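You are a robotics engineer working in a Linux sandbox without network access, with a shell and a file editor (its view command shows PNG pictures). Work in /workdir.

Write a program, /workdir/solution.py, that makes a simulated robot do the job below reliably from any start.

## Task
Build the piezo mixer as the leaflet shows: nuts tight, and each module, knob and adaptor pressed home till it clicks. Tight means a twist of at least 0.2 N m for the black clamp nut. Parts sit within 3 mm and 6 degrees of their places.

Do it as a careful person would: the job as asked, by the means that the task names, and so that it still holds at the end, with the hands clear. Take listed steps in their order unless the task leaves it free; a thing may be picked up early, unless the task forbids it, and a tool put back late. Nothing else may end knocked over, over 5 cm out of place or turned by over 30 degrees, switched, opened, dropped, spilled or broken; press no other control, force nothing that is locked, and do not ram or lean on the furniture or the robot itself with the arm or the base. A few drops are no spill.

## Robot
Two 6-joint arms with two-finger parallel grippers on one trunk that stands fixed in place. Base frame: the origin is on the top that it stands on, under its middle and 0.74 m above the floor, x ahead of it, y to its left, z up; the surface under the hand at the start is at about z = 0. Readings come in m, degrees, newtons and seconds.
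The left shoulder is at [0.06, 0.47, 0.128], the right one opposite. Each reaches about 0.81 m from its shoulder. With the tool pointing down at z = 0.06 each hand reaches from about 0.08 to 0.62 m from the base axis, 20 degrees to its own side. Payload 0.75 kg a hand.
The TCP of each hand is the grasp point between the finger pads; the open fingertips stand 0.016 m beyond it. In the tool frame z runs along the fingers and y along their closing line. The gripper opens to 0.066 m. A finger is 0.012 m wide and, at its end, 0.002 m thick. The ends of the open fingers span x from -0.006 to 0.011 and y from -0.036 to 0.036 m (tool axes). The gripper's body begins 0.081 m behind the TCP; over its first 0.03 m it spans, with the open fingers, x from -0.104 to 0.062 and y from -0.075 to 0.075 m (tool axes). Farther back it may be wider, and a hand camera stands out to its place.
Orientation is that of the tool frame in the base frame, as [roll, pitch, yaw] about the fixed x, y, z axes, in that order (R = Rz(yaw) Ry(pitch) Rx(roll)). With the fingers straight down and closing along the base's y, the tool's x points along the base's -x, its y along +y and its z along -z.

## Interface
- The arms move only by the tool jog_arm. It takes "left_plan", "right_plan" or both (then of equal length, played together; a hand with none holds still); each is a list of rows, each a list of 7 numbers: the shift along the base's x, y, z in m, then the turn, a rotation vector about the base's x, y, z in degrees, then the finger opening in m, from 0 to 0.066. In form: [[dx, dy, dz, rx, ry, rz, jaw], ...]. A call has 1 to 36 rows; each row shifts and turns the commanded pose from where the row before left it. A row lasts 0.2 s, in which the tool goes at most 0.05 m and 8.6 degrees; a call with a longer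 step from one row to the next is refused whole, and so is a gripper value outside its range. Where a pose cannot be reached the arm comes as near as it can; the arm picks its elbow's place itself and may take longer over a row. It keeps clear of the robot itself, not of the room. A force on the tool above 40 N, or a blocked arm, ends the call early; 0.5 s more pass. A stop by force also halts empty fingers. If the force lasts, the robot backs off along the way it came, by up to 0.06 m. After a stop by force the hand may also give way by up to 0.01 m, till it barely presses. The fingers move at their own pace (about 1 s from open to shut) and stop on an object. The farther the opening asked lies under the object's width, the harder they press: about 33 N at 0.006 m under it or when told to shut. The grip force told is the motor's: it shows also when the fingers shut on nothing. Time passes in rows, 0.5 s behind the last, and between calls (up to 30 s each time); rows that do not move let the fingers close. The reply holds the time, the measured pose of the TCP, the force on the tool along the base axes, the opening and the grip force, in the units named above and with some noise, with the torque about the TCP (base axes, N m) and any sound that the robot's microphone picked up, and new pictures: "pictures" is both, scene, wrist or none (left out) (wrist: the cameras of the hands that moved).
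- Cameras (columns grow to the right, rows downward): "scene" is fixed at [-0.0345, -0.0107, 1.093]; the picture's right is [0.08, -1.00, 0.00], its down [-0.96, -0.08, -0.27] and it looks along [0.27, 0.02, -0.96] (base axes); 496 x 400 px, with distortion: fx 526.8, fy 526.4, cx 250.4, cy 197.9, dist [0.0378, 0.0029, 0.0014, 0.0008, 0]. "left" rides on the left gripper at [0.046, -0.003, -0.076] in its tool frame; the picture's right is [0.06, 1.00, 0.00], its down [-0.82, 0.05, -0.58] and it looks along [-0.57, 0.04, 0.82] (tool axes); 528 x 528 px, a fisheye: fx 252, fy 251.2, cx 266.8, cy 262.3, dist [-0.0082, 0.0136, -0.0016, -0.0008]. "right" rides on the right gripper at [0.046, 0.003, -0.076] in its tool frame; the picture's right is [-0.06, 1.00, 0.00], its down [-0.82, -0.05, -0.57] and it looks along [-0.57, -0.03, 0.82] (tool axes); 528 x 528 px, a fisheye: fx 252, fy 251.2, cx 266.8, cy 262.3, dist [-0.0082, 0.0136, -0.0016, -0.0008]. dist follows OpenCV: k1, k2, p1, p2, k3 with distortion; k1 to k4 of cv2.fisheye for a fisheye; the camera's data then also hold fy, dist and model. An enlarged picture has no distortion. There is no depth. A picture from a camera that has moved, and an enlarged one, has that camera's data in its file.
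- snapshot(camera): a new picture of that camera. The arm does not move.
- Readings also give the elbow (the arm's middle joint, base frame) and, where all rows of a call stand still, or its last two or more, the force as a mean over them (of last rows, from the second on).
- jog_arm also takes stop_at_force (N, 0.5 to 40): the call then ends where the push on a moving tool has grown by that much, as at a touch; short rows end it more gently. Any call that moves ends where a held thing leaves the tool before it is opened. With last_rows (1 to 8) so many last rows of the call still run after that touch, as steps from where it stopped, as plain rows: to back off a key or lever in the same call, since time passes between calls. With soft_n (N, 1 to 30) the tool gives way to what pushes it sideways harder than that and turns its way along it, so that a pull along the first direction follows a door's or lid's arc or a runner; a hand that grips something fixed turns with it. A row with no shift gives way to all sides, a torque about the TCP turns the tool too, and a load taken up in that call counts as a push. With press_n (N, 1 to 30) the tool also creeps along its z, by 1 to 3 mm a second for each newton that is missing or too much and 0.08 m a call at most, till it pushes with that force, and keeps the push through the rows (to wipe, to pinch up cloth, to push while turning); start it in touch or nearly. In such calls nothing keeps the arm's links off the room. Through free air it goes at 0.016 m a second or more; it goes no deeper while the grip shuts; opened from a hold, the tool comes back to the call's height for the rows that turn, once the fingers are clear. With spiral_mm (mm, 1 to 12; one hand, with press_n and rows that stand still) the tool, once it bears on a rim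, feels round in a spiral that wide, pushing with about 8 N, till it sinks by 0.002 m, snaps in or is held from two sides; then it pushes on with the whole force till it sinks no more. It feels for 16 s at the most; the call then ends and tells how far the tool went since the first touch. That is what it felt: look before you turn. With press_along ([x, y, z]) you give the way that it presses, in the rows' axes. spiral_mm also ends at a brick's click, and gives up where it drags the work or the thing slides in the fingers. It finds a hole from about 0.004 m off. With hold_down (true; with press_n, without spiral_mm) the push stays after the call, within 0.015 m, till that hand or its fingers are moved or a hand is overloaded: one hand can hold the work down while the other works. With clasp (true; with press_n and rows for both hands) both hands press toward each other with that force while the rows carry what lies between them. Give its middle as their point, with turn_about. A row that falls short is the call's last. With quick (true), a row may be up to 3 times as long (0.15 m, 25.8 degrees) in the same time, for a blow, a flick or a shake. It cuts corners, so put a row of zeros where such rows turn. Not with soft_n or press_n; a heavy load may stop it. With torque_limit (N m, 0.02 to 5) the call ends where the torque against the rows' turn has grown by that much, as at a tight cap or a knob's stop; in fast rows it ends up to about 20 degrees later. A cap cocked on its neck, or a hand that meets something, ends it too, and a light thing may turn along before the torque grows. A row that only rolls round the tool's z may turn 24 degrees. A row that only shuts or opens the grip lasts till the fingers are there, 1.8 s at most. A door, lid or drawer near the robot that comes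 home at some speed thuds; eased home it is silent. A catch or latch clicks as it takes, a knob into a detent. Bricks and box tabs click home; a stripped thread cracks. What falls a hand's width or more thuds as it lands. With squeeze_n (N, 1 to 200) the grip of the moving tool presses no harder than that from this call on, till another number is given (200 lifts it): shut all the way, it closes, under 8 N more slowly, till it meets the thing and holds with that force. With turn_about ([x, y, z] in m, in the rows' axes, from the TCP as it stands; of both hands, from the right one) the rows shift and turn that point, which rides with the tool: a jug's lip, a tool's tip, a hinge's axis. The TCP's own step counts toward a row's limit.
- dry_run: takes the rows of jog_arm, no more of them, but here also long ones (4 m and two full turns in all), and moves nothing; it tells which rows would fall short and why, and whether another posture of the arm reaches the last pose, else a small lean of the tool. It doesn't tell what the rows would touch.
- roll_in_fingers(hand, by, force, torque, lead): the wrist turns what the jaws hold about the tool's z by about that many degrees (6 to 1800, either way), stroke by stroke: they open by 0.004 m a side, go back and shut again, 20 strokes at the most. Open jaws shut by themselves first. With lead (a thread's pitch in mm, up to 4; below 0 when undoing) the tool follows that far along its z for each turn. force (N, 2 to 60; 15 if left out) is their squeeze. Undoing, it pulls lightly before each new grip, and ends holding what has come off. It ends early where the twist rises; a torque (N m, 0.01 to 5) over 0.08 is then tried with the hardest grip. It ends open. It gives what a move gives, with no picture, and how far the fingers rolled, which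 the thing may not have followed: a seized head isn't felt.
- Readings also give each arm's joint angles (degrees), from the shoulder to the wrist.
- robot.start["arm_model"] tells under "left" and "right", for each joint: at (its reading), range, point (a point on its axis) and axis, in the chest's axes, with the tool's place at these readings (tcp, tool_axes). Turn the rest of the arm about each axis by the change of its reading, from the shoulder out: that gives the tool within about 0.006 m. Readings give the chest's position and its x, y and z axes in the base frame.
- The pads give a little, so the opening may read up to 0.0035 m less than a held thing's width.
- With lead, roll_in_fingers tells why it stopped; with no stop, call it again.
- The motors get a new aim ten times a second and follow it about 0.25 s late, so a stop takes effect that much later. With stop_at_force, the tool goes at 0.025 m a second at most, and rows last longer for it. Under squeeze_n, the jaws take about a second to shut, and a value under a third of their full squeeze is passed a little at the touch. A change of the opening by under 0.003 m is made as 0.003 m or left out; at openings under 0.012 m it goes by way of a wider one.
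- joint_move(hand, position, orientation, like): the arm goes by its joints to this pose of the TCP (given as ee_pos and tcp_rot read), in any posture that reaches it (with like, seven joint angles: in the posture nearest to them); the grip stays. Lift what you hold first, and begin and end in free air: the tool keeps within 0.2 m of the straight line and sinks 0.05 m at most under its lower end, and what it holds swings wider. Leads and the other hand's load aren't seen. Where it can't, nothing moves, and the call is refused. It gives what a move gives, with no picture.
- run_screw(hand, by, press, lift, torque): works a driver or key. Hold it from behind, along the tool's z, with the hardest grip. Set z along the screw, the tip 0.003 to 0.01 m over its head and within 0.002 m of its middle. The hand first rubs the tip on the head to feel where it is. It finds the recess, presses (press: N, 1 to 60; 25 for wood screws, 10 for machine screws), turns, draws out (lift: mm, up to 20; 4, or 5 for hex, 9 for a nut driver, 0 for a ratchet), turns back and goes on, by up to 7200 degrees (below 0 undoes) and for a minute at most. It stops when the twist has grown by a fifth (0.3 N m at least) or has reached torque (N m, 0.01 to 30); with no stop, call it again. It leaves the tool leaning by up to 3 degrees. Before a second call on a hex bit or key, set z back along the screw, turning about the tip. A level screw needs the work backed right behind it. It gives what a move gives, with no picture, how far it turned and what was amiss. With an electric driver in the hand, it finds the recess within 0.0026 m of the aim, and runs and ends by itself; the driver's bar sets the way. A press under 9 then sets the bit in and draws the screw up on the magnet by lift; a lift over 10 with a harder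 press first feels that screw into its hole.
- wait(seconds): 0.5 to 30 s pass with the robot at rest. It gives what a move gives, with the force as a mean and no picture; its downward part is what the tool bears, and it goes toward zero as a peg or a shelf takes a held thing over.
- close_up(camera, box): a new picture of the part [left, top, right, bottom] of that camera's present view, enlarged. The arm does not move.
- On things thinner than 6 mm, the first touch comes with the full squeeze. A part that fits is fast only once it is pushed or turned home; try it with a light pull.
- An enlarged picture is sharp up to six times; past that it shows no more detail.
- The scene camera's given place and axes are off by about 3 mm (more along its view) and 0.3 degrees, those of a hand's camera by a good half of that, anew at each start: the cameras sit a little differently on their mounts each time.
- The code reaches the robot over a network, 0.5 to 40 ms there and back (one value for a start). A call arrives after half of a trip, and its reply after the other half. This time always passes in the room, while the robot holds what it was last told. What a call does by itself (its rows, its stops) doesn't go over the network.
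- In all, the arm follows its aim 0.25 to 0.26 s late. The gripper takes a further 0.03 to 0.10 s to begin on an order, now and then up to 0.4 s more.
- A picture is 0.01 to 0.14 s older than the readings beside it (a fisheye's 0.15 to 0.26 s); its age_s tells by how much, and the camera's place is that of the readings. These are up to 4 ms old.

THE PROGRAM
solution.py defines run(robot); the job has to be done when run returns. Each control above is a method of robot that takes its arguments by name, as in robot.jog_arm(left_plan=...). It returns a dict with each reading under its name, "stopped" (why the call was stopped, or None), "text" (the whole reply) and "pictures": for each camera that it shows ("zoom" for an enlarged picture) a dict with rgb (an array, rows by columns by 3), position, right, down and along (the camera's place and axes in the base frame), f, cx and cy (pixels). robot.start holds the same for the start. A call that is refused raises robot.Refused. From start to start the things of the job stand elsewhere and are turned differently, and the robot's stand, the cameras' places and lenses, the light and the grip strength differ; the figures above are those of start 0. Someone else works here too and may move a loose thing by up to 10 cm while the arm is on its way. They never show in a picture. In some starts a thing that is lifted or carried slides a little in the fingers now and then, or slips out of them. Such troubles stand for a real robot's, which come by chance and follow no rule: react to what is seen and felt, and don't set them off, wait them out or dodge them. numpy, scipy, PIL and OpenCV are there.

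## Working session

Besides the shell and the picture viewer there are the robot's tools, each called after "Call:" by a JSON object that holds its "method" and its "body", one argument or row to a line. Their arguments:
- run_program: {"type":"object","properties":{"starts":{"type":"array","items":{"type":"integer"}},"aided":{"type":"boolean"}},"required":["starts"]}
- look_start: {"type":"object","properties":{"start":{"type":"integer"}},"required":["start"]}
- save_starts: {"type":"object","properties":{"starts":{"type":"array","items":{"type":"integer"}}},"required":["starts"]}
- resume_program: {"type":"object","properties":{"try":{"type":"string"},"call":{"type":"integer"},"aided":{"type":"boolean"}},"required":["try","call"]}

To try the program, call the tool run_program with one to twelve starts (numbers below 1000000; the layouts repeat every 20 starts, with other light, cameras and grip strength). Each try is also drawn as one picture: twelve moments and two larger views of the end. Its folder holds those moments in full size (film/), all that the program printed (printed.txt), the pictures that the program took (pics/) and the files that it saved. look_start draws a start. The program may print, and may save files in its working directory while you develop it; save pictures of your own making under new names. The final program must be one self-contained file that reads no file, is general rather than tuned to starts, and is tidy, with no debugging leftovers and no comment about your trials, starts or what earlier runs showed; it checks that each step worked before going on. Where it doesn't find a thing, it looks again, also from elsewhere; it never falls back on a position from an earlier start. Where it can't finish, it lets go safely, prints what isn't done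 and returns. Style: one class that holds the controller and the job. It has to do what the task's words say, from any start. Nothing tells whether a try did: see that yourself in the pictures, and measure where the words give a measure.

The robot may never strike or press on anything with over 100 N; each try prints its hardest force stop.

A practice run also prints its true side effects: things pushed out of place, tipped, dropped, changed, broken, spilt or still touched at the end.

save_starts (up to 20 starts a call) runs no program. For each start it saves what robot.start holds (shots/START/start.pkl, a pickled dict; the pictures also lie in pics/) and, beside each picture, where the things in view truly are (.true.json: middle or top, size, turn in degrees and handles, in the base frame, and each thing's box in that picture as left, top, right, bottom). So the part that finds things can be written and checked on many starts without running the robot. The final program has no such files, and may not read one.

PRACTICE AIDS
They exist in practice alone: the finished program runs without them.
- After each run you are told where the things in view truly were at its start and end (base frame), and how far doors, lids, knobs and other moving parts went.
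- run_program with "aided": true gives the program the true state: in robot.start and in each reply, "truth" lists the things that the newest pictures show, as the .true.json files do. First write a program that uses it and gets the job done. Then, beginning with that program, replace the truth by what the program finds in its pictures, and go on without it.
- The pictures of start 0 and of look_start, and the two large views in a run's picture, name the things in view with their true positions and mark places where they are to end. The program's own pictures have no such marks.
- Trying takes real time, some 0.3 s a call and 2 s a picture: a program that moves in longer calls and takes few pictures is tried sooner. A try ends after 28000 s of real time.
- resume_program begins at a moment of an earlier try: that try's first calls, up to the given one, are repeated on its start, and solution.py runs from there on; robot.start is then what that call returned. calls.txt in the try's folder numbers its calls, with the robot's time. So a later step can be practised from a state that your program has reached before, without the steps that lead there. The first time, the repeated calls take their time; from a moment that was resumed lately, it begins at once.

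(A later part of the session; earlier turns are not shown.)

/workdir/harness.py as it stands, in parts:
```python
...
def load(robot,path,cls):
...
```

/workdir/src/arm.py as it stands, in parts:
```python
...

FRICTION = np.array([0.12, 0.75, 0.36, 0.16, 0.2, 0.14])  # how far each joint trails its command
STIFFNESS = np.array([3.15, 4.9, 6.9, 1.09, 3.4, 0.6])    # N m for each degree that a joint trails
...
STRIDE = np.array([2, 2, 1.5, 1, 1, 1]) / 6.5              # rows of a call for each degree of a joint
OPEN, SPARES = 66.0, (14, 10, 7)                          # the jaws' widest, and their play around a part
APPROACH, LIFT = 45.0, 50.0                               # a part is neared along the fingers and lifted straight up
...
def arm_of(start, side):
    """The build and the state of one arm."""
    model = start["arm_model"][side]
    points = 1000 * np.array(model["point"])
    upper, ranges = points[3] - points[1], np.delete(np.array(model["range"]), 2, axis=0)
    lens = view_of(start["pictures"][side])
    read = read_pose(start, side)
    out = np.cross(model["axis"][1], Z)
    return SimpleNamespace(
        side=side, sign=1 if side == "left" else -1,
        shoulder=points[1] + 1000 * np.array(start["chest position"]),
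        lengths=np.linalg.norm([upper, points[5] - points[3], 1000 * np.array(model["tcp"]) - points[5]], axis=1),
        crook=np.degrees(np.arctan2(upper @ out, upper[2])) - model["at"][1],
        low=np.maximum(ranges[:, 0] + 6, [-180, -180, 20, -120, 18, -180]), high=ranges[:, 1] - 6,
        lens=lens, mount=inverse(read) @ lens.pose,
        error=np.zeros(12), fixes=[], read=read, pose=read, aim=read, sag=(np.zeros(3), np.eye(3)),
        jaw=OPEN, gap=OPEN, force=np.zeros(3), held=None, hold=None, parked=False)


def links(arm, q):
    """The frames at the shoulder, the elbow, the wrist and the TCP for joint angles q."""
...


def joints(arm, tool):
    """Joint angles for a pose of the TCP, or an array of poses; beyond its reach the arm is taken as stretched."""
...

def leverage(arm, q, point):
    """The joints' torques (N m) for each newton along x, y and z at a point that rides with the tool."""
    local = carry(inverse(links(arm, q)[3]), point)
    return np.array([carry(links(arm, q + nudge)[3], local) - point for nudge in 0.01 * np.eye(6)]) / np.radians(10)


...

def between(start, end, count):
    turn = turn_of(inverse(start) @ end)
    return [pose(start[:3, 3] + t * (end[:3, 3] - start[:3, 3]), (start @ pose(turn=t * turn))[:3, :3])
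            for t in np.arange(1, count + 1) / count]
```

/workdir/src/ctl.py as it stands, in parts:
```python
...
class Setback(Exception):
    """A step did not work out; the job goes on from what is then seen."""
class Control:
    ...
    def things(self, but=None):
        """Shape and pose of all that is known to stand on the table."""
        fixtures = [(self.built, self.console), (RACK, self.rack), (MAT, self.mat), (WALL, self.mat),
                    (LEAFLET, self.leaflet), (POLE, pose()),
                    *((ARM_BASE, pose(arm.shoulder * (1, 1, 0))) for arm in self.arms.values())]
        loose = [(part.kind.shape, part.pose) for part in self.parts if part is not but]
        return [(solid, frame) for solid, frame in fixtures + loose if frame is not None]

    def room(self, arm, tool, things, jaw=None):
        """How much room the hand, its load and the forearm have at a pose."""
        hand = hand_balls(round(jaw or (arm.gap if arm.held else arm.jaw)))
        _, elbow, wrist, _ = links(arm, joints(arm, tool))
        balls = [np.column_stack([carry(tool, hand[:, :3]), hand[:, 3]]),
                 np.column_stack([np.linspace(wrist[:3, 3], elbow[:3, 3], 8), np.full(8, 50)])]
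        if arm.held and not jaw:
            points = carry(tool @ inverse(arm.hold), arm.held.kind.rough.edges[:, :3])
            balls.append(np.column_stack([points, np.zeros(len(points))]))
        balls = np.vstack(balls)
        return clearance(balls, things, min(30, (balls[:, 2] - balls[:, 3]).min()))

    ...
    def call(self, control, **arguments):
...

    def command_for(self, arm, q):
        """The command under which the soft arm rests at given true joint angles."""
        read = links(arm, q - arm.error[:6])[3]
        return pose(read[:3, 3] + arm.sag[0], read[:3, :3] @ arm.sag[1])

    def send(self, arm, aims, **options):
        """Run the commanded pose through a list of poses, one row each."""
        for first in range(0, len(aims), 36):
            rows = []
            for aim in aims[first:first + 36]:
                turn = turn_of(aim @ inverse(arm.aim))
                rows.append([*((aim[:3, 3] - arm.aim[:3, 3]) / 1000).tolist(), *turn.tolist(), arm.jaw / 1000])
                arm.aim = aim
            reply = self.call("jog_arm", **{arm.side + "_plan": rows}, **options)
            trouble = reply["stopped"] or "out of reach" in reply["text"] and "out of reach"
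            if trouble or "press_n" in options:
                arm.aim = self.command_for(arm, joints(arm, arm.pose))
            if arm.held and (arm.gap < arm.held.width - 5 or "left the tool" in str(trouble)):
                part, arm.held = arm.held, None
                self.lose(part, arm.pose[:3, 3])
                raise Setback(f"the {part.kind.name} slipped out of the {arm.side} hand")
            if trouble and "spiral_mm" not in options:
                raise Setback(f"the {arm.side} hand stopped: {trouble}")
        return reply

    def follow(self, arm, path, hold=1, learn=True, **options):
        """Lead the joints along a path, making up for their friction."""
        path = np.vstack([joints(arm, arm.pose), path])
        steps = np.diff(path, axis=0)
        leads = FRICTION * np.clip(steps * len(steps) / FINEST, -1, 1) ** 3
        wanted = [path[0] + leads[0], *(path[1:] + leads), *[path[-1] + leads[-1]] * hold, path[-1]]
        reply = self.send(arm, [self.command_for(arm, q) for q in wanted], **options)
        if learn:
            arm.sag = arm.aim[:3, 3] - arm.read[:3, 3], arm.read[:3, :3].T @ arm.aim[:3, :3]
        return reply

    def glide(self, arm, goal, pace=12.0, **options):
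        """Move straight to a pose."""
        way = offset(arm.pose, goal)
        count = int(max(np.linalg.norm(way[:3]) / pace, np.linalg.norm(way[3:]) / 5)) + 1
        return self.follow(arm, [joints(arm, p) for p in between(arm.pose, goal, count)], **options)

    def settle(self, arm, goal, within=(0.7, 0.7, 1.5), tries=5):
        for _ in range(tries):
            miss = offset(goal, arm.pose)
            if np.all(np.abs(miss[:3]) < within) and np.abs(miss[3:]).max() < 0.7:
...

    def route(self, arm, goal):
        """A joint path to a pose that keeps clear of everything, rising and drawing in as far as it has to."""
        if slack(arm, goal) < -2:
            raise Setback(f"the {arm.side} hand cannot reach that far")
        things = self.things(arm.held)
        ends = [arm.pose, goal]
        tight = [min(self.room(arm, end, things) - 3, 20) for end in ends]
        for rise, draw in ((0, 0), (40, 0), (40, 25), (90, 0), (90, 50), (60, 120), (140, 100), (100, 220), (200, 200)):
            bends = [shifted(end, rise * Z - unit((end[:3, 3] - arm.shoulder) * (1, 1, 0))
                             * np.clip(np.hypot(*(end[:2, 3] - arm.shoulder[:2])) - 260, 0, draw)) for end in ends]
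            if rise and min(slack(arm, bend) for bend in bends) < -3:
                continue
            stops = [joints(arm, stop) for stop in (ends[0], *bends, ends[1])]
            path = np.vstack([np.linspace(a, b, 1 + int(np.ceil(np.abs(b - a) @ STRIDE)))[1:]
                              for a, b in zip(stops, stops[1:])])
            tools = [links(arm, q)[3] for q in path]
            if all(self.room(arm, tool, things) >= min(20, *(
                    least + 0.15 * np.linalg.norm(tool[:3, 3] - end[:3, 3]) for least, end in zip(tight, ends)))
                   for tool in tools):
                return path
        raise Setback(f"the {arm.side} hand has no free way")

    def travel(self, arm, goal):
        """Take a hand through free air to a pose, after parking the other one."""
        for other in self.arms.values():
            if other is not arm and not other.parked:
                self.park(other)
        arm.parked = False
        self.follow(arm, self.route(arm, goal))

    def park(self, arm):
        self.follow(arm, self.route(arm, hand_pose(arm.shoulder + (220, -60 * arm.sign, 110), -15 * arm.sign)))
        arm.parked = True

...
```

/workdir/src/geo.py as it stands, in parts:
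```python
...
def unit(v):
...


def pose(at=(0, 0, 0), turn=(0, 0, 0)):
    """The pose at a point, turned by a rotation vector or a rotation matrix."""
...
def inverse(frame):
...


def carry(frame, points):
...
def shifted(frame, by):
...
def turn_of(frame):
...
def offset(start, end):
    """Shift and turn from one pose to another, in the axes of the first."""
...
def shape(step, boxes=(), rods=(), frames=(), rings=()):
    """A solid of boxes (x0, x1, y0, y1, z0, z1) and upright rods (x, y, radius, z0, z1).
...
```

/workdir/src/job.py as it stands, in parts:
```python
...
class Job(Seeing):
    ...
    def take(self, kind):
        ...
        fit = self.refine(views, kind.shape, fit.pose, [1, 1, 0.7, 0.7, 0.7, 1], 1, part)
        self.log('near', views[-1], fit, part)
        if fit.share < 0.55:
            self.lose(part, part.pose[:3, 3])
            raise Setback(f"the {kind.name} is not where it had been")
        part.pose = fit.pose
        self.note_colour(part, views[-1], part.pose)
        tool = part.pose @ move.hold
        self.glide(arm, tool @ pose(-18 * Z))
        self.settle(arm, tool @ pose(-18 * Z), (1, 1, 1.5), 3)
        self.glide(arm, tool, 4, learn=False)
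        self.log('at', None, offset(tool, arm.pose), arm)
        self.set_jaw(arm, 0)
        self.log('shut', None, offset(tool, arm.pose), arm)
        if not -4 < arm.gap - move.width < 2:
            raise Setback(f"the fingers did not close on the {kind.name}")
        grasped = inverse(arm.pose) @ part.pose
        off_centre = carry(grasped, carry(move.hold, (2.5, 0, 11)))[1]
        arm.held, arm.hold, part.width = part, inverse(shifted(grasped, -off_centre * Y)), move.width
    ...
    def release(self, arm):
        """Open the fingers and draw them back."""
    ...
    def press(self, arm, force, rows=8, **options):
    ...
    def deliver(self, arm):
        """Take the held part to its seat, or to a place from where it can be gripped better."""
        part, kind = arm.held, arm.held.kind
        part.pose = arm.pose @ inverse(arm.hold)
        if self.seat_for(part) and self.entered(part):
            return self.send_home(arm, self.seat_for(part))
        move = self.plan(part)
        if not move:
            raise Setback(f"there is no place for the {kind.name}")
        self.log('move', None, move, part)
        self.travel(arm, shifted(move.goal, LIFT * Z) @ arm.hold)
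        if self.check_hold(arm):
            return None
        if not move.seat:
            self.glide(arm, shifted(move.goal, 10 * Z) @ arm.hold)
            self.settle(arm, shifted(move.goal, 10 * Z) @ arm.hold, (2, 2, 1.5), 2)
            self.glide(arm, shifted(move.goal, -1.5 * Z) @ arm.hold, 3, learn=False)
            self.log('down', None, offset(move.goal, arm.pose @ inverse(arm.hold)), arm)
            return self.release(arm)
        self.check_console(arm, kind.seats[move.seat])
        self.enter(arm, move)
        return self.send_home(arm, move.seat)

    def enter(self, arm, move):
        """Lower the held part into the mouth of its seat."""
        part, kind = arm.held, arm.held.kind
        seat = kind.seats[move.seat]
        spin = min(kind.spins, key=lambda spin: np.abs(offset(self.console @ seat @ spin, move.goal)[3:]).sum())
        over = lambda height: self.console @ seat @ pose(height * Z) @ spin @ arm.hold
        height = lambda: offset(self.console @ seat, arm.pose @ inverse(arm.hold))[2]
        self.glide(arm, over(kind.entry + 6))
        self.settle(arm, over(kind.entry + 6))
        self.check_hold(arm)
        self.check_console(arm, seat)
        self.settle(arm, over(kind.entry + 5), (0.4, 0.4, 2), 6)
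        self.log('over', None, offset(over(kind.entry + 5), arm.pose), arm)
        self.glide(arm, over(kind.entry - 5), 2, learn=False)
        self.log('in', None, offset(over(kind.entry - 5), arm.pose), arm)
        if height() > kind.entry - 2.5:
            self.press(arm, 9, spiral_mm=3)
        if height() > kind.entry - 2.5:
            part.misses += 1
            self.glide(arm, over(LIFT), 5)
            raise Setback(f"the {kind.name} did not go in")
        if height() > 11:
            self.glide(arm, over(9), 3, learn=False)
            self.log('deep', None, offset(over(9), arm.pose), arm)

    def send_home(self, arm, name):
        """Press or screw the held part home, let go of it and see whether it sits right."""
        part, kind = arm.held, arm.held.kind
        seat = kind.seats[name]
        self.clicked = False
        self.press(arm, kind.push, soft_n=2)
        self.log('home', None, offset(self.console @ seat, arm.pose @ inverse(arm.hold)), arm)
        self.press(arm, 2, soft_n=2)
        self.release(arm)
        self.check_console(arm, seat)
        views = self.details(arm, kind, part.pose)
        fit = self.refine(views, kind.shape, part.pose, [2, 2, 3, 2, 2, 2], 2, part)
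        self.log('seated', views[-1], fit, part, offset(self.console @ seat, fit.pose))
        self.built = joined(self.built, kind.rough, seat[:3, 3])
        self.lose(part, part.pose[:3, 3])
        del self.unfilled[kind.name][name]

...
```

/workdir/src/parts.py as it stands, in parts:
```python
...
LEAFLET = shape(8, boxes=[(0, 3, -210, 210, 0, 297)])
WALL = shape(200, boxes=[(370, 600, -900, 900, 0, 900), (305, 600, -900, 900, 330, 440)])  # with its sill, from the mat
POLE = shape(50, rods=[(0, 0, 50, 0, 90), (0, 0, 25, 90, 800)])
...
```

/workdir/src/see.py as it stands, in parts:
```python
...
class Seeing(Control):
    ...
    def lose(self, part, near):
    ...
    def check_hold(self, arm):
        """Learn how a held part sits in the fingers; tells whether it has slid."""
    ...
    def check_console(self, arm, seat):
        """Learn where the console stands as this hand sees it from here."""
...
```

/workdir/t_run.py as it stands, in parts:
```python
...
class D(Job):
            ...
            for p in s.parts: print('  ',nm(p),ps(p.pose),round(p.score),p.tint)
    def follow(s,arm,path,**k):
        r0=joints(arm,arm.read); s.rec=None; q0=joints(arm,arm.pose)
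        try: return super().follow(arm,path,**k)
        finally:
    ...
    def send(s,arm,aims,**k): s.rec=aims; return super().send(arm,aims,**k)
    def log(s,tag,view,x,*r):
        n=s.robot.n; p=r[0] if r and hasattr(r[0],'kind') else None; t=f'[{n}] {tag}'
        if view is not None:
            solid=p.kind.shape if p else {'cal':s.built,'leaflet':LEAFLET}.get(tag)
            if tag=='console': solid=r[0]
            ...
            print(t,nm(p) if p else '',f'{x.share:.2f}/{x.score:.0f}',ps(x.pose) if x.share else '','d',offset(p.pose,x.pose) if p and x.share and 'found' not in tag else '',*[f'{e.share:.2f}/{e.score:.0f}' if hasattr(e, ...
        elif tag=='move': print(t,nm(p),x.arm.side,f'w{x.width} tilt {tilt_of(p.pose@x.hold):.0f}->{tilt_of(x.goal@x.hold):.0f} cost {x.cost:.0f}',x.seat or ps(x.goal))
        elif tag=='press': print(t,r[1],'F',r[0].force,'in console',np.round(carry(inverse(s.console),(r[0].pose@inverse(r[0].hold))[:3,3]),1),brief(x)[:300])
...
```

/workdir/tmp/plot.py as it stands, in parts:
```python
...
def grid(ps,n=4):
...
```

View /workdir/tmp/m.png

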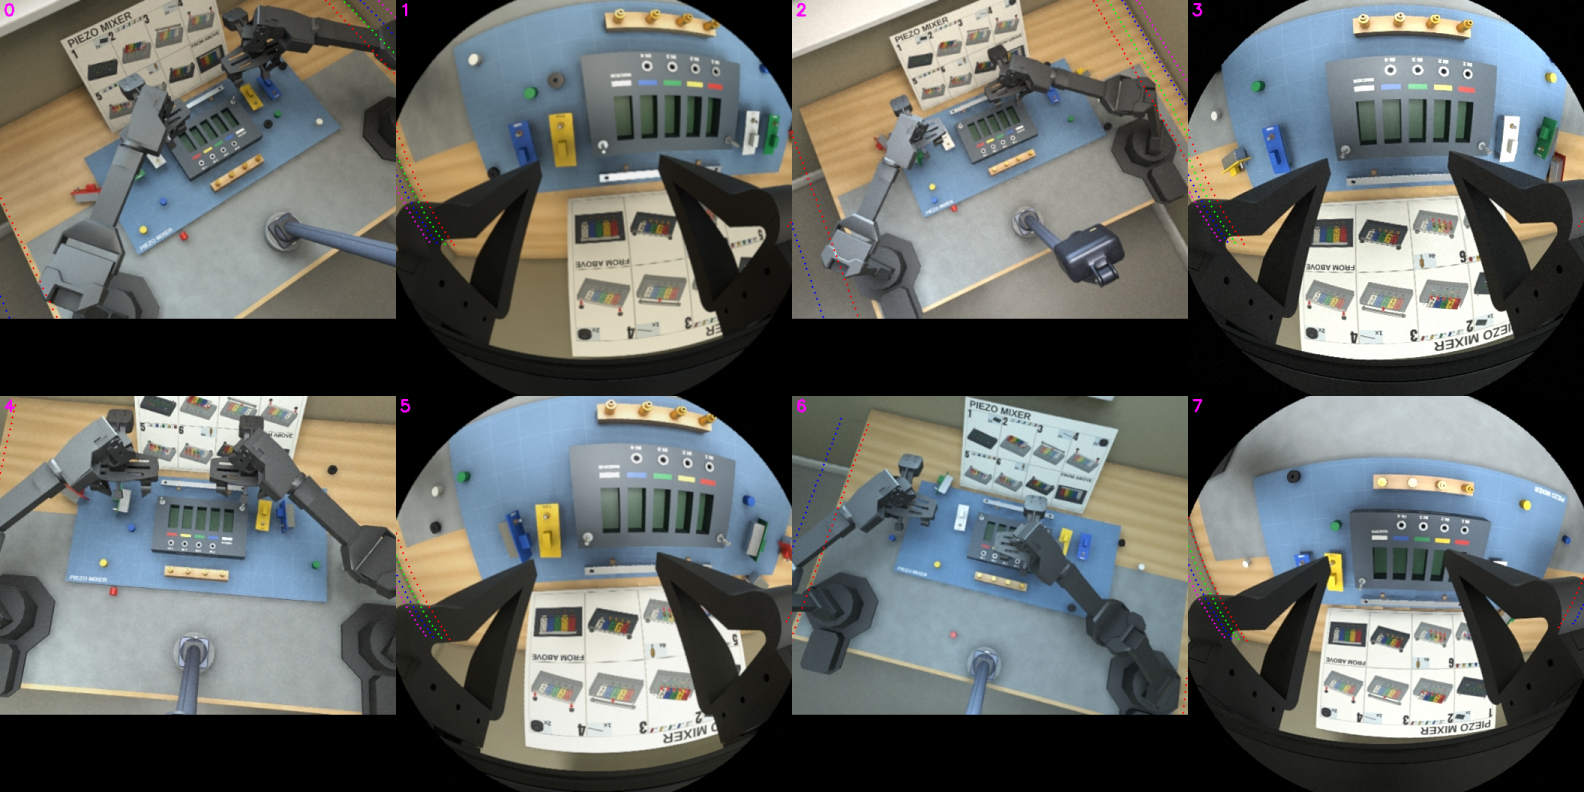

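```bash
cd /workdir
cat > tmp/tr3.py <<'EOF'
import sys; sys.path.insert(0,'/workdir')
from t_run import *
st=pickle.load(open('/workdir/shots/4/start.pkl','rb')); arms={s:arm_of(st,s) for s in('left','right')}
R=[]
for f in sorted(glob.glob('/workdir/runs/032*/rec.pkl')):
    for r in pickle.load(open(f,'rb')):
        r['run']=f.split('/')[-2]
        if r['q'][2]>30: R.append(r)
def feats(arm,q):
    sh,el,wr,to=links(arm,q); out=unit(sh[:3,0]*(1,1,0))
    rad=lambda F:(F[:3,3]-arm.shoulder)@out
    e,w,t=rad(el),rad(wr),rad(to)
    return e/300,(w-e)/300,(t-w)/200
def geo(arm,q):
    sh,el,wr,to=links(arm,q); ax=[Z,sh[:3,1],sh[:3,1],el[:3,2],wr[:3,1],to[:3,2]]
    pts=[sh,sh,el,wr,wr,to]
    def tq(j,p): return np.cross(p-pts[j][:3,3],-Z)@ax[j]/100
    return np.array([[tq(j,to[:3,3]),tq(j,to[:3,3]+100*to[:3,0])-tq(j,to[:3,3])] for j in range(6)])
G=np.array([feats(arms[x['side']],x['r']) for x in R]); H=np.array([geo(arms[x['side']],x['r']) for x in R]); one=np.ones(len(R))
keys=sorted({(x['run'],x['side']) for x in R}); K=np.array([keys.index((x['run'],x['side'])) for x in R])
Y0=np.array([x['q']-x['r'] for x in R]); Dd=np.array([x['d'] for x in R])
def sens(x):
    a=arms[x['side']]; T=links(a,x['q'])[3]; q=joints(a,T)
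    return np.array([joints(a,shifted(T,.1*e))-q for e in np.eye(3)]+[joints(a,T@pose(turn=.1*e))-q for e in np.eye(3)]).T/.1
S=np.array([sens(x) for x in R])
def design(j):
    d=Dd[:,j]; g=[np.zeros((len(R),0)),G,G[:,1:],H[:,3],H[:,4],H[:,5,1:]][j]
    return np.column_stack([one,g,d,d[:,None]*(g if j<3 else abs(g))])
Ds=[design(j) for j in range(6)]; n=[a.shape[1] for a in Ds]; N=sum(n)+6*len(keys)
A=np.zeros((6,len(R),N))
for j in range(6):
    A[j,:,sum(n[:j]):sum(n[:j+1])]=Ds[j]
    for i in range(len(R)): A[j,i,sum(n)+6*K[i]:][:6]=-S[i,j]
A=A.reshape(-1,N); y=Y0.T.ravel(); w=np.ones(len(y))
for _ in range(5):
    b=np.linalg.lstsq(A*w[:,None],y*w,rcond=None)[0]; e=y-A@b; w=1/np.sqrt(1+(e/.3)**2)
E=e.reshape(6,-1)
for j in range(6):
    print('J',j+1,b[sum(n[:j]):sum(n[:j+1])],'mad %.2f sd %.2f'%(1.48*np.median(abs(E[j])),E[j].std()))
    print('     ',' '.join('%s%s %.2f/%.2f'%(k[0][-2:],k[1][0],*np.linalg.lstsq(np.column_stack([one,Dd[:,j]])[K==i],E[j][K==i],rcond=None)[0]) for i,k in enumerate(keys)))
print(b[sum(n):].reshape(-1,6))
C=np.array([(links(arms[x['side']],x['r']+e)[3]-links(arms[x['side']],x['r'])[3])[:3,3] for x,e in zip(R,E.T)]); print('cart sd',C.std(0))
import tmp.plot as pl; P=[]
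for j in range(6):
    y=E[j]+Ds[j]@b[sum(n[:j]):sum(n[:j+1])]
    xs=[G[:,0]+G[:,1],1.2*G[:,0]+G[:,1]+.2*G[:,2],G[:,1]+.2*G[:,2],H[:,3,0],H[:,4,0],H[:,5,1]][j]
    im=np.full((400,500,3),255,np.uint8)
    for a,b_,dd,x in zip(xs,y,Dd[:,j],R): cv2.circle(im,(int(10+480*(a-xs.min())/np.ptp(xs)),int(390-370*(b_-y.min())/np.ptp(y))),2,[(255,0,0),(0,0,255),(255,160,0),(0,180,180)][int(dd>0)+2*(x['side']=='left')],-1)
    cv2.putText(im,f'J{j+1} x[{xs.min():.1f},{xs.max():.1f}] y[{y.min():.1f},{y.max():.1f}]',(5,18),0,.5,(0,0,0)); P.append(im)
pl.grid(P,3)
EOF
python tmp/tr3.py
```

```text
J 1 [-0.02  0.15] mad 0.18 sd 0.20
      13l 0.03/0.00 13r 0.00/0.02 18l -0.01/0.02 18r 0.01/-0.03 t4l -0.03/0.02 t4r -0.01/-0.03
J 2 [-0.23 -1.04 -0.54 -0.21  0.76  0.63  0.04 -0.06] mad 0.23 sd 0.31
      13l -0.12/0.01 13r 0.00/-0.01 18l 0.01/-0.02 18r 0.01/0.03 t4l 0.02/0.05 t4r 0.02/-0.06
J 3 [ 0.29 -0.71 -0.06  0.17  0.24 -0.09] mad 0.31 sd 0.57
      13l 0.11/0.03 13r -0.00/-0.07 18l 0.01/-0.01 18r -0.01/0.01 t4l 0.03/-0.12 t4r -0.01/0.02
J 4 [-0.   -0.23  0.03  0.13 -0.05  0.03] mad 0.15 sd 0.16
      13l 0.00/0.01 13r 0.04/0.00 18l -0.04/-0.01 18r 0.03/0.02 t4l -0.02/-0.01 t4r -0.00/0.00
J 5 [ 0.04 -0.11  0.01  0.14  0.03  0.05] mad 0.24 sd 0.33
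      13l -0.03/-0.01 13r 0.02/-0.01 18l -0.00/-0.03 18r -0.02/-0.05 t4l -0.02/0.01 t4r 0.00/0.05
J 6 [-0.04  0.13  0.1   0.12] mad 0.22 sd 0.27
      13l 0.02/-0.05 13r -0.02/-0.02 18l 0.00/-0.01 18r 0.02/0.02 t4l -0.00/0.02 t4r 0.00/0.01
[[-0.27  0.6   8.15  0.88 -0.92  0.08]
 [ 1.2  -2.07 11.21 -0.89 -0.8   0.1 ]
 [-0.16  1.47  8.04  0.77 -0.65 -0.  ]
 [-1.66 -0.83  9.55 -1.19 -0.78  0.05]
 [ 1.15 -3.4   7.46  0.64 -1.19 -0.19]
 [ 2.31 -2.42 11.52 -1.05 -0.85  0.  ]]
cart sd [1.22 1.09 1.17]
```

View /workdir/tmp/m.png

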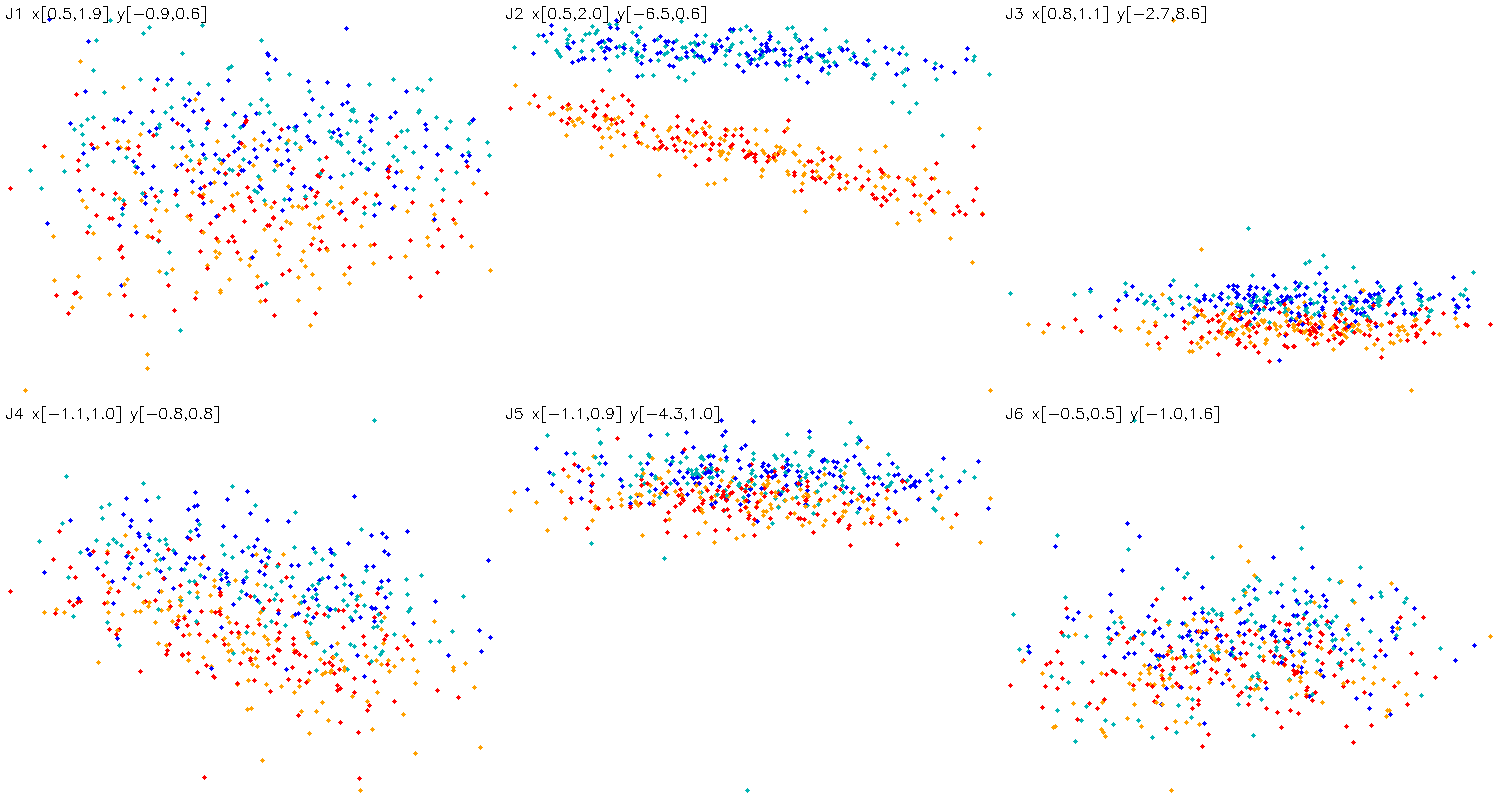

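```bash
cd /workdir; mkdir -p old/v1; cp src/*.py old/v1/; python - <<'EOF'
import re
def sub(f,a,b,n=1):
    s=open(f).read(); assert s.count(a)>=1,(f,a); open(f,'w').write(s.replace(a,b) if n==0 else s.replace(a,b,n))
def cut(f,a,b,new):
    s=open(f).read(); i=s.index(a); j=s.index(b,i); open(f,'w').write(s[:i]+new+s[j:])
cut('src/arm.py','FRICTION =','OPEN, SPARES','''STIFFNESS = np.array([3.15, 4.9, 6.9, 1.09, 3.4, 0.6])     # N m for each degree that a joint is held back
FINEST = np.array([0.08, 0.2, 0.12, 0.15, 0.15, 0.2])      # joint steps too small to be worth turning back for
RUN_UP = np.array([0.3, -0.7, -0.8, -0.6, 1.2, 0.4])       # joint steps back to where a fine move sets out from
STRIDE = np.array([2, 2, 1.5, 1, 1, 1]) / 6.5              # rows of a call for each degree of a joint
''')
sub('src/arm.py','''read=read, pose=read, aim=read, sag=(np.zeros(3), np.eye(3)),
        jaw=OPEN, gap=OPEN, force=np.zeros(3), held=None, hold=None, parked=False)''','''read=read, pose=read, aim=read, way=np.zeros(6), bias=np.zeros(6),
        jaw=OPEN, gap=OPEN, force=np.zeros(3), held=None, hold=None, parked=False)
    arm.meant = joints(arm, read)
    arm.bias = shortfall(command(arm), read)
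    return arm''')
sub('src/arm.py','''    return SimpleNamespace(
        side=side''','''    arm = SimpleNamespace(
        side=side''')
sub('src/arm.py','def leverage(','''def command(arm, lead=0):
    """The commanded pose under which the soft joints come to the angles that they are meant to have.

    They sag under the arm's weight, and friction holds each one back from the way that it last went.
    """
    upper, fore = np.sin(np.radians(arm.meant[1] + np.array([arm.crook, arm.meant[2]])))
    weight = upper + 0.55 * fore
    sag = np.array([0, 0.2 + 1.05 * weight, 0.7 * fore - 0.3, 0, 0, 0])
    friction = np.array([0.15, 0.48 + 0.62 * weight, 0.4, 0.13, 0.16, 0.13])
    return shifted(links(arm, arm.meant - sag + arm.way * friction + lead)[3] @ pose(turn=arm.bias[3:]), arm.bias[:3])


def shortfall(have, want):
    """What a pose lacks of another: a shift along the base's axes and a turn about its own."""
    return np.r_[(want - have)[:3, 3], offset(have, want)[3:]]


def intended(arm):
    """Where the TCP would truly be if the joints had done as they were meant to."""
    return links(arm, arm.meant + arm.error[:6])[3]


def leverage(''')
sub('src/arm.py','''def between(start, end, count):
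    turn = turn_of(inverse(start) @ end)
    return [pose(start[:3, 3] + t * (end[:3, 3] - start[:3, 3]), (start @ pose(turn=t * turn))[:3, :3])
            for t in np.arange(1, count + 1) / count]''','''def between(start, end, pace, swing):
    """Poses on the straight way from one to another, at most a pace and a swing apart."""
    way = shortfall(start, end)
    count = int(max(np.linalg.norm(way[:3]) / pace, np.linalg.norm(way[3:]) / swing)) + 1
    return [shifted(start @ pose(turn=t * way[3:]), t * way[:3]) for t in np.arange(1, count + 1) / count]''')
cut('src/ctl.py','    def command_for','    def route','''    def send(self, arm, aims, **options):
        """Run the commanded pose through a list of poses."""
        aims = [aim for start, end in zip([arm.aim, *aims], aims) for aim in between(start, end, 48, 8.3)]
        for first in range(0, len(aims), 36):
            rows = []
            for aim in aims[first:first + 36]:
                turn = turn_of(aim @ inverse(arm.aim))
                rows.append([*((aim[:3, 3] - arm.aim[:3, 3]) / 1000).tolist(), *turn.tolist(), arm.jaw / 1000])
                arm.aim = aim
            reply = self.call("jog_arm", **{arm.side + "_plan": rows}, **options)
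            trouble = reply["stopped"] or "out of reach" in reply["text"] and "out of reach"
            if trouble or "is now the measured one" in reply["text"]:
                arm.aim, arm.meant, arm.bias = arm.read, joints(arm, arm.read), np.zeros(6)
            if arm.held and (arm.gap < arm.held.width - 5 or "left the tool" in str(trouble)):
                part, arm.held = arm.held, None
                self.lose(part, arm.pose[:3, 3])
                raise Setback(f"the {part.kind.name} slipped out of the {arm.side} hand")
            if trouble and "spiral_mm" not in options:
                raise Setback(f"the {arm.side} hand stopped: {trouble}")
        return reply

    def follow(self, arm, path):
        """Lead the joints along a path. Where one turns back, its friction is taken up first."""
        aims = []
        for q in np.array(path) - arm.error[:6]:
            before, arm.way = arm.way, np.clip(arm.way + (q - arm.meant) / FINEST, -1, 1)
            if np.abs(arm.way - before)[1:3].max() > 1:
                aims.append(command(arm))
            arm.meant = q
            aims.append(command(arm))
        self.send(arm, aims + aims[-1:])

    def learn(self, arm, gain):
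        arm.bias = arm.bias + gain * shortfall(arm.read, links(arm, arm.meant)[3])

    def glide(self, arm, goal, pace=12.0):
        """Move straight to a pose."""
        self.follow(arm, [joints(arm, step) for step in between(intended(arm), goal, pace, 5)])

    def settle(self, arm, goal, within, tries=6):
        """Come down on a pose, each time with the same run-up, until the hand rests close enough to it."""
        q = joints(arm, goal)
        for attempt in range(tries):
            if attempt:
                self.learn(arm, max(1 / attempt, 0.5))
            self.follow(arm, [joints(arm, step) for step in between(intended(arm), links(arm, q + RUN_UP)[3], 10, 5)]
                        + [q + RUN_UP * share for share in (1, 0.8, 0.6, 0.4, 0.2, 0)])
            miss = shortfall(arm.pose, goal)
            self.log('settle', None, attempt, miss)
            if np.hypot(*miss[:2]) < within * (1 + 0.1 * attempt) and abs(miss[2]) < 1.2 and np.abs(miss[3:]).max() < 0.7:
                return

    def lower(self, arm, depth, pace=3.0):
        """Sink by up to some depth, a step at a time; tells whether something has stopped the hand."""
        start, force = intended(arm), arm.force[2]
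        head_start = (arm.pose - start)[2, 3]
        for step in between(start, shifted(start, -depth * Z), pace, 5):
            self.glide(arm, step, 1.6)
            lag = (arm.pose - step)[2, 3] - head_start
            self.log('lower', None, round(lag, 1), arm)
            if lag > 4.5 or lag > 1.8 and arm.force[2] - force > 4:
                return True
        return False

    def bear(self, arm, force, point):
        """Push straight down on a point from the height that the hand is at; the arm's softness meters the force."""
        here = shifted(intended(arm), (arm.pose - intended(arm))[2, 3] * Z)
        arm.meant, arm.way = joints(arm, here) - arm.error[:6], np.sign(force) * np.array([0, 1, 1, 0, -1, 0])
        aim = command(arm, leverage(arm, joints(arm, here), point) @ (0, 0, -force) / STIFFNESS)
        self.send(arm, [*between(arm.aim, aim, 4, 0.7), aim])

''')
sub('src/ctl.py','''        self.follow(arm, self.route(arm, goal))

    def park''','''        self.follow(arm, self.route(arm, goal))
        self.log('travel', None, shortfall(arm.pose, goal))
        self.learn(arm, 0.6)

    def park''')
sub('src/ctl.py','''                 np.column_stack([np.linspace(wrist[:3, 3], elbow[:3, 3], 8), np.full(8, 50)])]''','''                 np.column_stack([np.linspace(wrist[:3, 3], elbow[:3, 3], 8), [50] * 7 + [105]])]''')
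sub('src/parts.py','''WALL = shape(200, boxes=[(370, 600, -900, 900, 0, 900), (305, 600, -900, 900, 330, 440)])  # with its sill, from the mat''','''WALLS = shape(200, boxes=[(370, 600, -900, 900, 0, 900), (305, 600, -900, 900, 330, 440),  # from the mat; with the sill
                          (-900, 600, -900, -640, 0, 900)])''')
sub('src/ctl.py','(WALL, self.mat)','(WALLS, self.mat)')
sub('src/job.py','''        self.glide(arm, tool @ pose(-18 * Z))
        self.settle(arm, tool @ pose(-18 * Z), (1, 1, 1.5), 3)
        self.glide(arm, tool, 4, learn=False)''','''        self.settle(arm, tool @ pose(-18 * Z), 0.8, 4)
        self.glide(arm, tool, 3)''')
cut('src/job.py','            self.glide(arm, shifted(move.goal, 10 * Z) @ arm.hold)','            return self.release(arm)','''            self.settle(arm, shifted(move.goal, 10 * Z) @ arm.hold, 2, 2)
            self.lower(arm, 22)
            self.log('down', None, offset(move.goal, arm.pose @ inverse(arm.hold)), arm)
            self.bear(arm, 0, arm.pose[:3, 3])
''')
cut('src/job.py','        self.glide(arm, over(kind.entry + 6))','    def send_home','''        self.settle(arm, over(kind.entry + 7), 1, 2)
        self.check_hold(arm)
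        self.check_console(arm, seat)
        self.settle(arm, over(kind.entry + 3.5), 0.35, 8)
        self.log('over', None, offset(over(kind.entry + 3.5), arm.pose), arm)
        self.glide(arm, over(kind.entry - 5.5), 1.5)
        self.log('in', None, offset(over(kind.entry - 5.5), arm.pose), arm)
        if height() > kind.entry - 2.5:
            self.press(arm, 9, spiral_mm=3)
        if height() > kind.entry - 2.5:
            part.misses += 1
            self.glide(arm, over(LIFT), 5)
            raise Setback(f"the {kind.name} did not go in")
        if height() > 11:
            self.glide(arm, shifted(intended(arm), (9 - height()) * Z), 2)
            self.log('deep', None, offset(over(9), arm.pose), arm)

''')
sub('src/job.py','''        self.press(arm, kind.push, soft_n=2)
        self.log('home', None, offset(self.console @ seat, arm.pose @ inverse(arm.hold)), arm)
        self.press(arm, 2, soft_n=2)
''','''        point = carry(self.console @ seat, (0, 0, 10))
        for force in range(8, 37, 4):
            self.bear(arm, force, point)
            self.log('home', None, force, offset(self.console @ seat, arm.pose @ inverse(arm.hold)), arm)
            if self.clicked or arm.force[2] > 33:
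                break
        self.bear(arm, 0, point)
        self.log('home', None, 0, offset(self.console @ seat, arm.pose @ inverse(arm.hold)), arm)
''')
cut('t_run.py','    def follow(s','    def log(s','')
sub('t_run.py',"        elif tag=='move'","        elif tag in QUIET: pass\n        elif tag=='move'")
sub('t_run.py',"KEEP=(","QUIET=()\nKEEP=(")
EOF
cat > solution.py <<'EOF'
import sys; sys.path.insert(0,'/workdir')
from t_run import *
D.stop_after='module'
EOF
python -c "import solution"; grep -n "between(\|learn=" src/*.py
```

```text
src/arm.py:128:def between(start, end, pace, swing):
src/ctl.py:56:        aims = [aim for start, end in zip([arm.aim, *aims], aims) for aim in between(start, end, 48, 8.3)]
src/ctl.py:91:        self.follow(arm, [joints(arm, step) for step in between(intended(arm), goal, pace, 5)])
src/ctl.py:99:            self.follow(arm, [joints(arm, step) for step in between(intended(arm), links(arm, q + RUN_UP)[3], 10, 5)]
src/ctl.py:110:        for step in between(start, shifted(start, -depth * Z), pace, 5):
src/ctl.py:123:        self.send(arm, [*between(arm.aim, aim, 4, 0.7), aim])
src/geo.py:51:def angle_between(a, b):
src/geo.py:369:        moved = pose(turn=unit(np.cross(before, after)) * angle_between(before, after))
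src/job.py:21:                and angle_between(part.pose[:3, 2], Z) < 12)
src/see.py:99:            if (-90 < at[0] < 680 and abs(at[1]) < 550 and angle_between(ray, -Z) < 42
```

Call:
{"method": "run_program", "body": {
  "starts": [4,14],
  "aided": true
}}

```text
start 4: the program ran to its end; ended at 1026 s after 438 calls; force stops 0; side effects: none; picture: runs/033_start4/film.png
truly, at the start (base frame, m): locking bar middle [0.448, -0.04, 0.021], turned -90.0 degrees; red module middle [0.427, 0.324, 0.016], turned 80.0 degrees; yellow module middle [0.37, -0.205, 0.032], turned -94.0 degrees; green module middle [0.37, 0.195, 0.032], turned -88.0 degrees; blue module middle [0.371, -0.27, 0.032], turned -90.0 degrees; white module middle [0.37, 0.13, 0.032], turned -86.0 degrees; red gain knob middle [0.255, 0.356, 0.009], turned 178.0 degrees; yellow gain knob middle [0.31, 0.324, 0.009], turned -54.0 degrees; green gain knob middle [0.192, -0.232, 0.018], turned -42.0 degrees; blue gain knob middle [0.221, 0.262, 0.018], turned 10.0 degrees; white master knob middle [0.335, -0.313, 0.018], turned 120.0 degrees; gold jack adaptor middle [0.199, 0.026, 0.041], turned -88.0 degrees; gold jack adaptor middle [0.199, -0.018, 0.041], turned -89.0 degrees; gold jack adaptor middle [0.199, -0.062, 0.041], turned -91.0 degrees; gold jack adaptor middle [0.199, -0.106, 0.041], turned -91.0 degrees; black clamp nut middle [0.427, -0.344, 0.016], turned 58.0 degrees
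truly, at the end (base frame, m): locking bar middle [0.448, -0.04, 0.021], turned -90.0 degrees; red module middle [0.346, 0.032, 0.042], turned -90.0 degrees; yellow module middle [0.346, -0.004, 0.042], turned -90.0 degrees; green module middle [0.345, -0.04, 0.042], turned -90.0 degrees; blue module middle [0.345, -0.076, 0.042], turned -91.0 degrees; white module middle [0.345, -0.112, 0.042], turned -90.0 degrees; red gain knob middle [0.255, 0.356, 0.009], turned 178.0 degrees; yellow gain knob middle [0.31, 0.324, 0.009], turned -54.0 degrees; green gain knob middle [0.192, -0.232, 0.018], turned -42.0 degrees; blue gain knob middle [0.221, 0.262, 0.018], turned 10.0 degrees; white master knob middle [0.335, -0.313, 0.018], turned 120.0 degrees; gold jack adaptor middle [0.199, 0.026, 0.041], turned -88.0 degrees; gold jack adaptor middle [0.199, -0.018, 0.041], turned -89.0 degrees; gold jack adaptor middle [0.199, -0.062, 0.041], turned -91.0 degrees; gold jack adaptor middle [0.199, -0.106, 0.041], turned -91.0 degrees; black clamp nut middle [0.427, -0.344, 0.016], turned 59.0 degrees

end calls 438 cpu 85 left {'locking bar': ['only'], 'clamp nut': ['left', 'right'], 'knob': ['red', 'yellow', 'green', 'blue', 'white'], 'adaptor': ['IN 1', 'IN 2', 'IN 3', 'IN 4']}

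start 14: the program ran to its end; ended at 943 s after 402 calls; force stops 0; side effects: none; picture: runs/033_start14/film.png
truly, at the start (base frame, m): locking bar middle [0.448, 0.01, 0.021], turned -90.0 degrees; red module middle [0.372, 0.384, 0.021], turned 152.0 degrees; yellow module middle [0.37, -0.155, 0.032], turned -94.0 degrees; green module middle [0.37, 0.245, 0.032], turned -88.0 degrees; blue module middle [0.371, -0.22, 0.032], turned -90.0 degrees; white module middle [0.37, 0.18, 0.032], turned -86.0 degrees; red gain knob middle [0.133, 0.225, 0.009], turned 91.0 degrees; yellow gain knob middle [0.203, 0.307, 0.018], turned -100.0 degrees; green gain knob middle [0.288, -0.195, 0.018], turned -70.0 degrees; blue gain knob middle [0.241, 0.224, 0.018], turned -49.0 degrees; white master knob middle [0.202, -0.28, 0.018], turned -129.0 degrees; gold jack adaptor middle [0.199, 0.076, 0.041], turned -88.0 degrees; gold jack adaptor middle [0.199, 0.032, 0.041], turned -89.0 degrees; gold jack adaptor middle [0.199, -0.012, 0.041], turned -91.0 degrees; gold jack adaptor middle [0.199, -0.056, 0.041], turned -91.0 degrees; black clamp nut middle [0.414, -0.308, 0.016], turned 87.0 degrees
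truly, at the end (base frame, m): locking bar middle [0.448, 0.01, 0.021], turned -90.0 degrees; red module middle [0.372, 0.384, 0.021], turned 152.0 degrees; yellow module middle [0.346, 0.046, 0.042], turned -90.0 degrees; green module middle [0.345, 0.01, 0.042], turned -90.0 degrees; blue module middle [0.345, -0.026, 0.042], turned -90.0 degrees; white module middle [0.345, -0.062, 0.044], turned -90.0 degrees; red gain knob middle [0.133, 0.225, 0.009], turned 91.0 degrees; yellow gain knob middle [0.203, 0.307, 0.018], turned -100.0 degrees; green gain knob middle [0.288, -0.195, 0.018], turned -70.0 degrees; blue gain knob middle [0.241, 0.224, 0.018], turned -49.0 degrees; white master knob middle [0.202, -0.28, 0.018], turned -128.0 degrees; gold jack adaptor middle [0.199, 0.076, 0.041], turned -88.0 degrees; gold jack adaptor middle [0.199, 0.032, 0.041], turned -89.0 degrees; gold jack adaptor middle [0.199, -0.012, 0.041], turned -91.0 degrees; gold jack adaptor middle [0.199, -0.056, 0.041], turned -91.0 degrees; black clamp nut middle [0.414, -0.308, 0.016], turned 88.0 degrees
Trying again: the left hand has no free way.
Trying again: the left hand has no free way.
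Trying again: the left hand has no free way.
Trying again: the left hand has no free way.
Trying again: the left hand has no free way.
Trying again: the left hand has no free way.
Trying again: the left hand has no free way.
Trying again: the left hand has no free way.
Trying again: the left hand has no free way.
Trying again: the left hand has no free way.
Trying again: the left hand has no free way.
Trying again: the left hand has no free way.
end calls 402 cpu 89 left {'module': ['red'], 'locking bar': ['only'], 'clamp nut': ['left', 'right'], 'knob': ['red', 'yellow', 'green', 'blue', 'white'], 'adaptor': ['IN 1', 'IN 2', 'IN 3', 'IN 4']}
```

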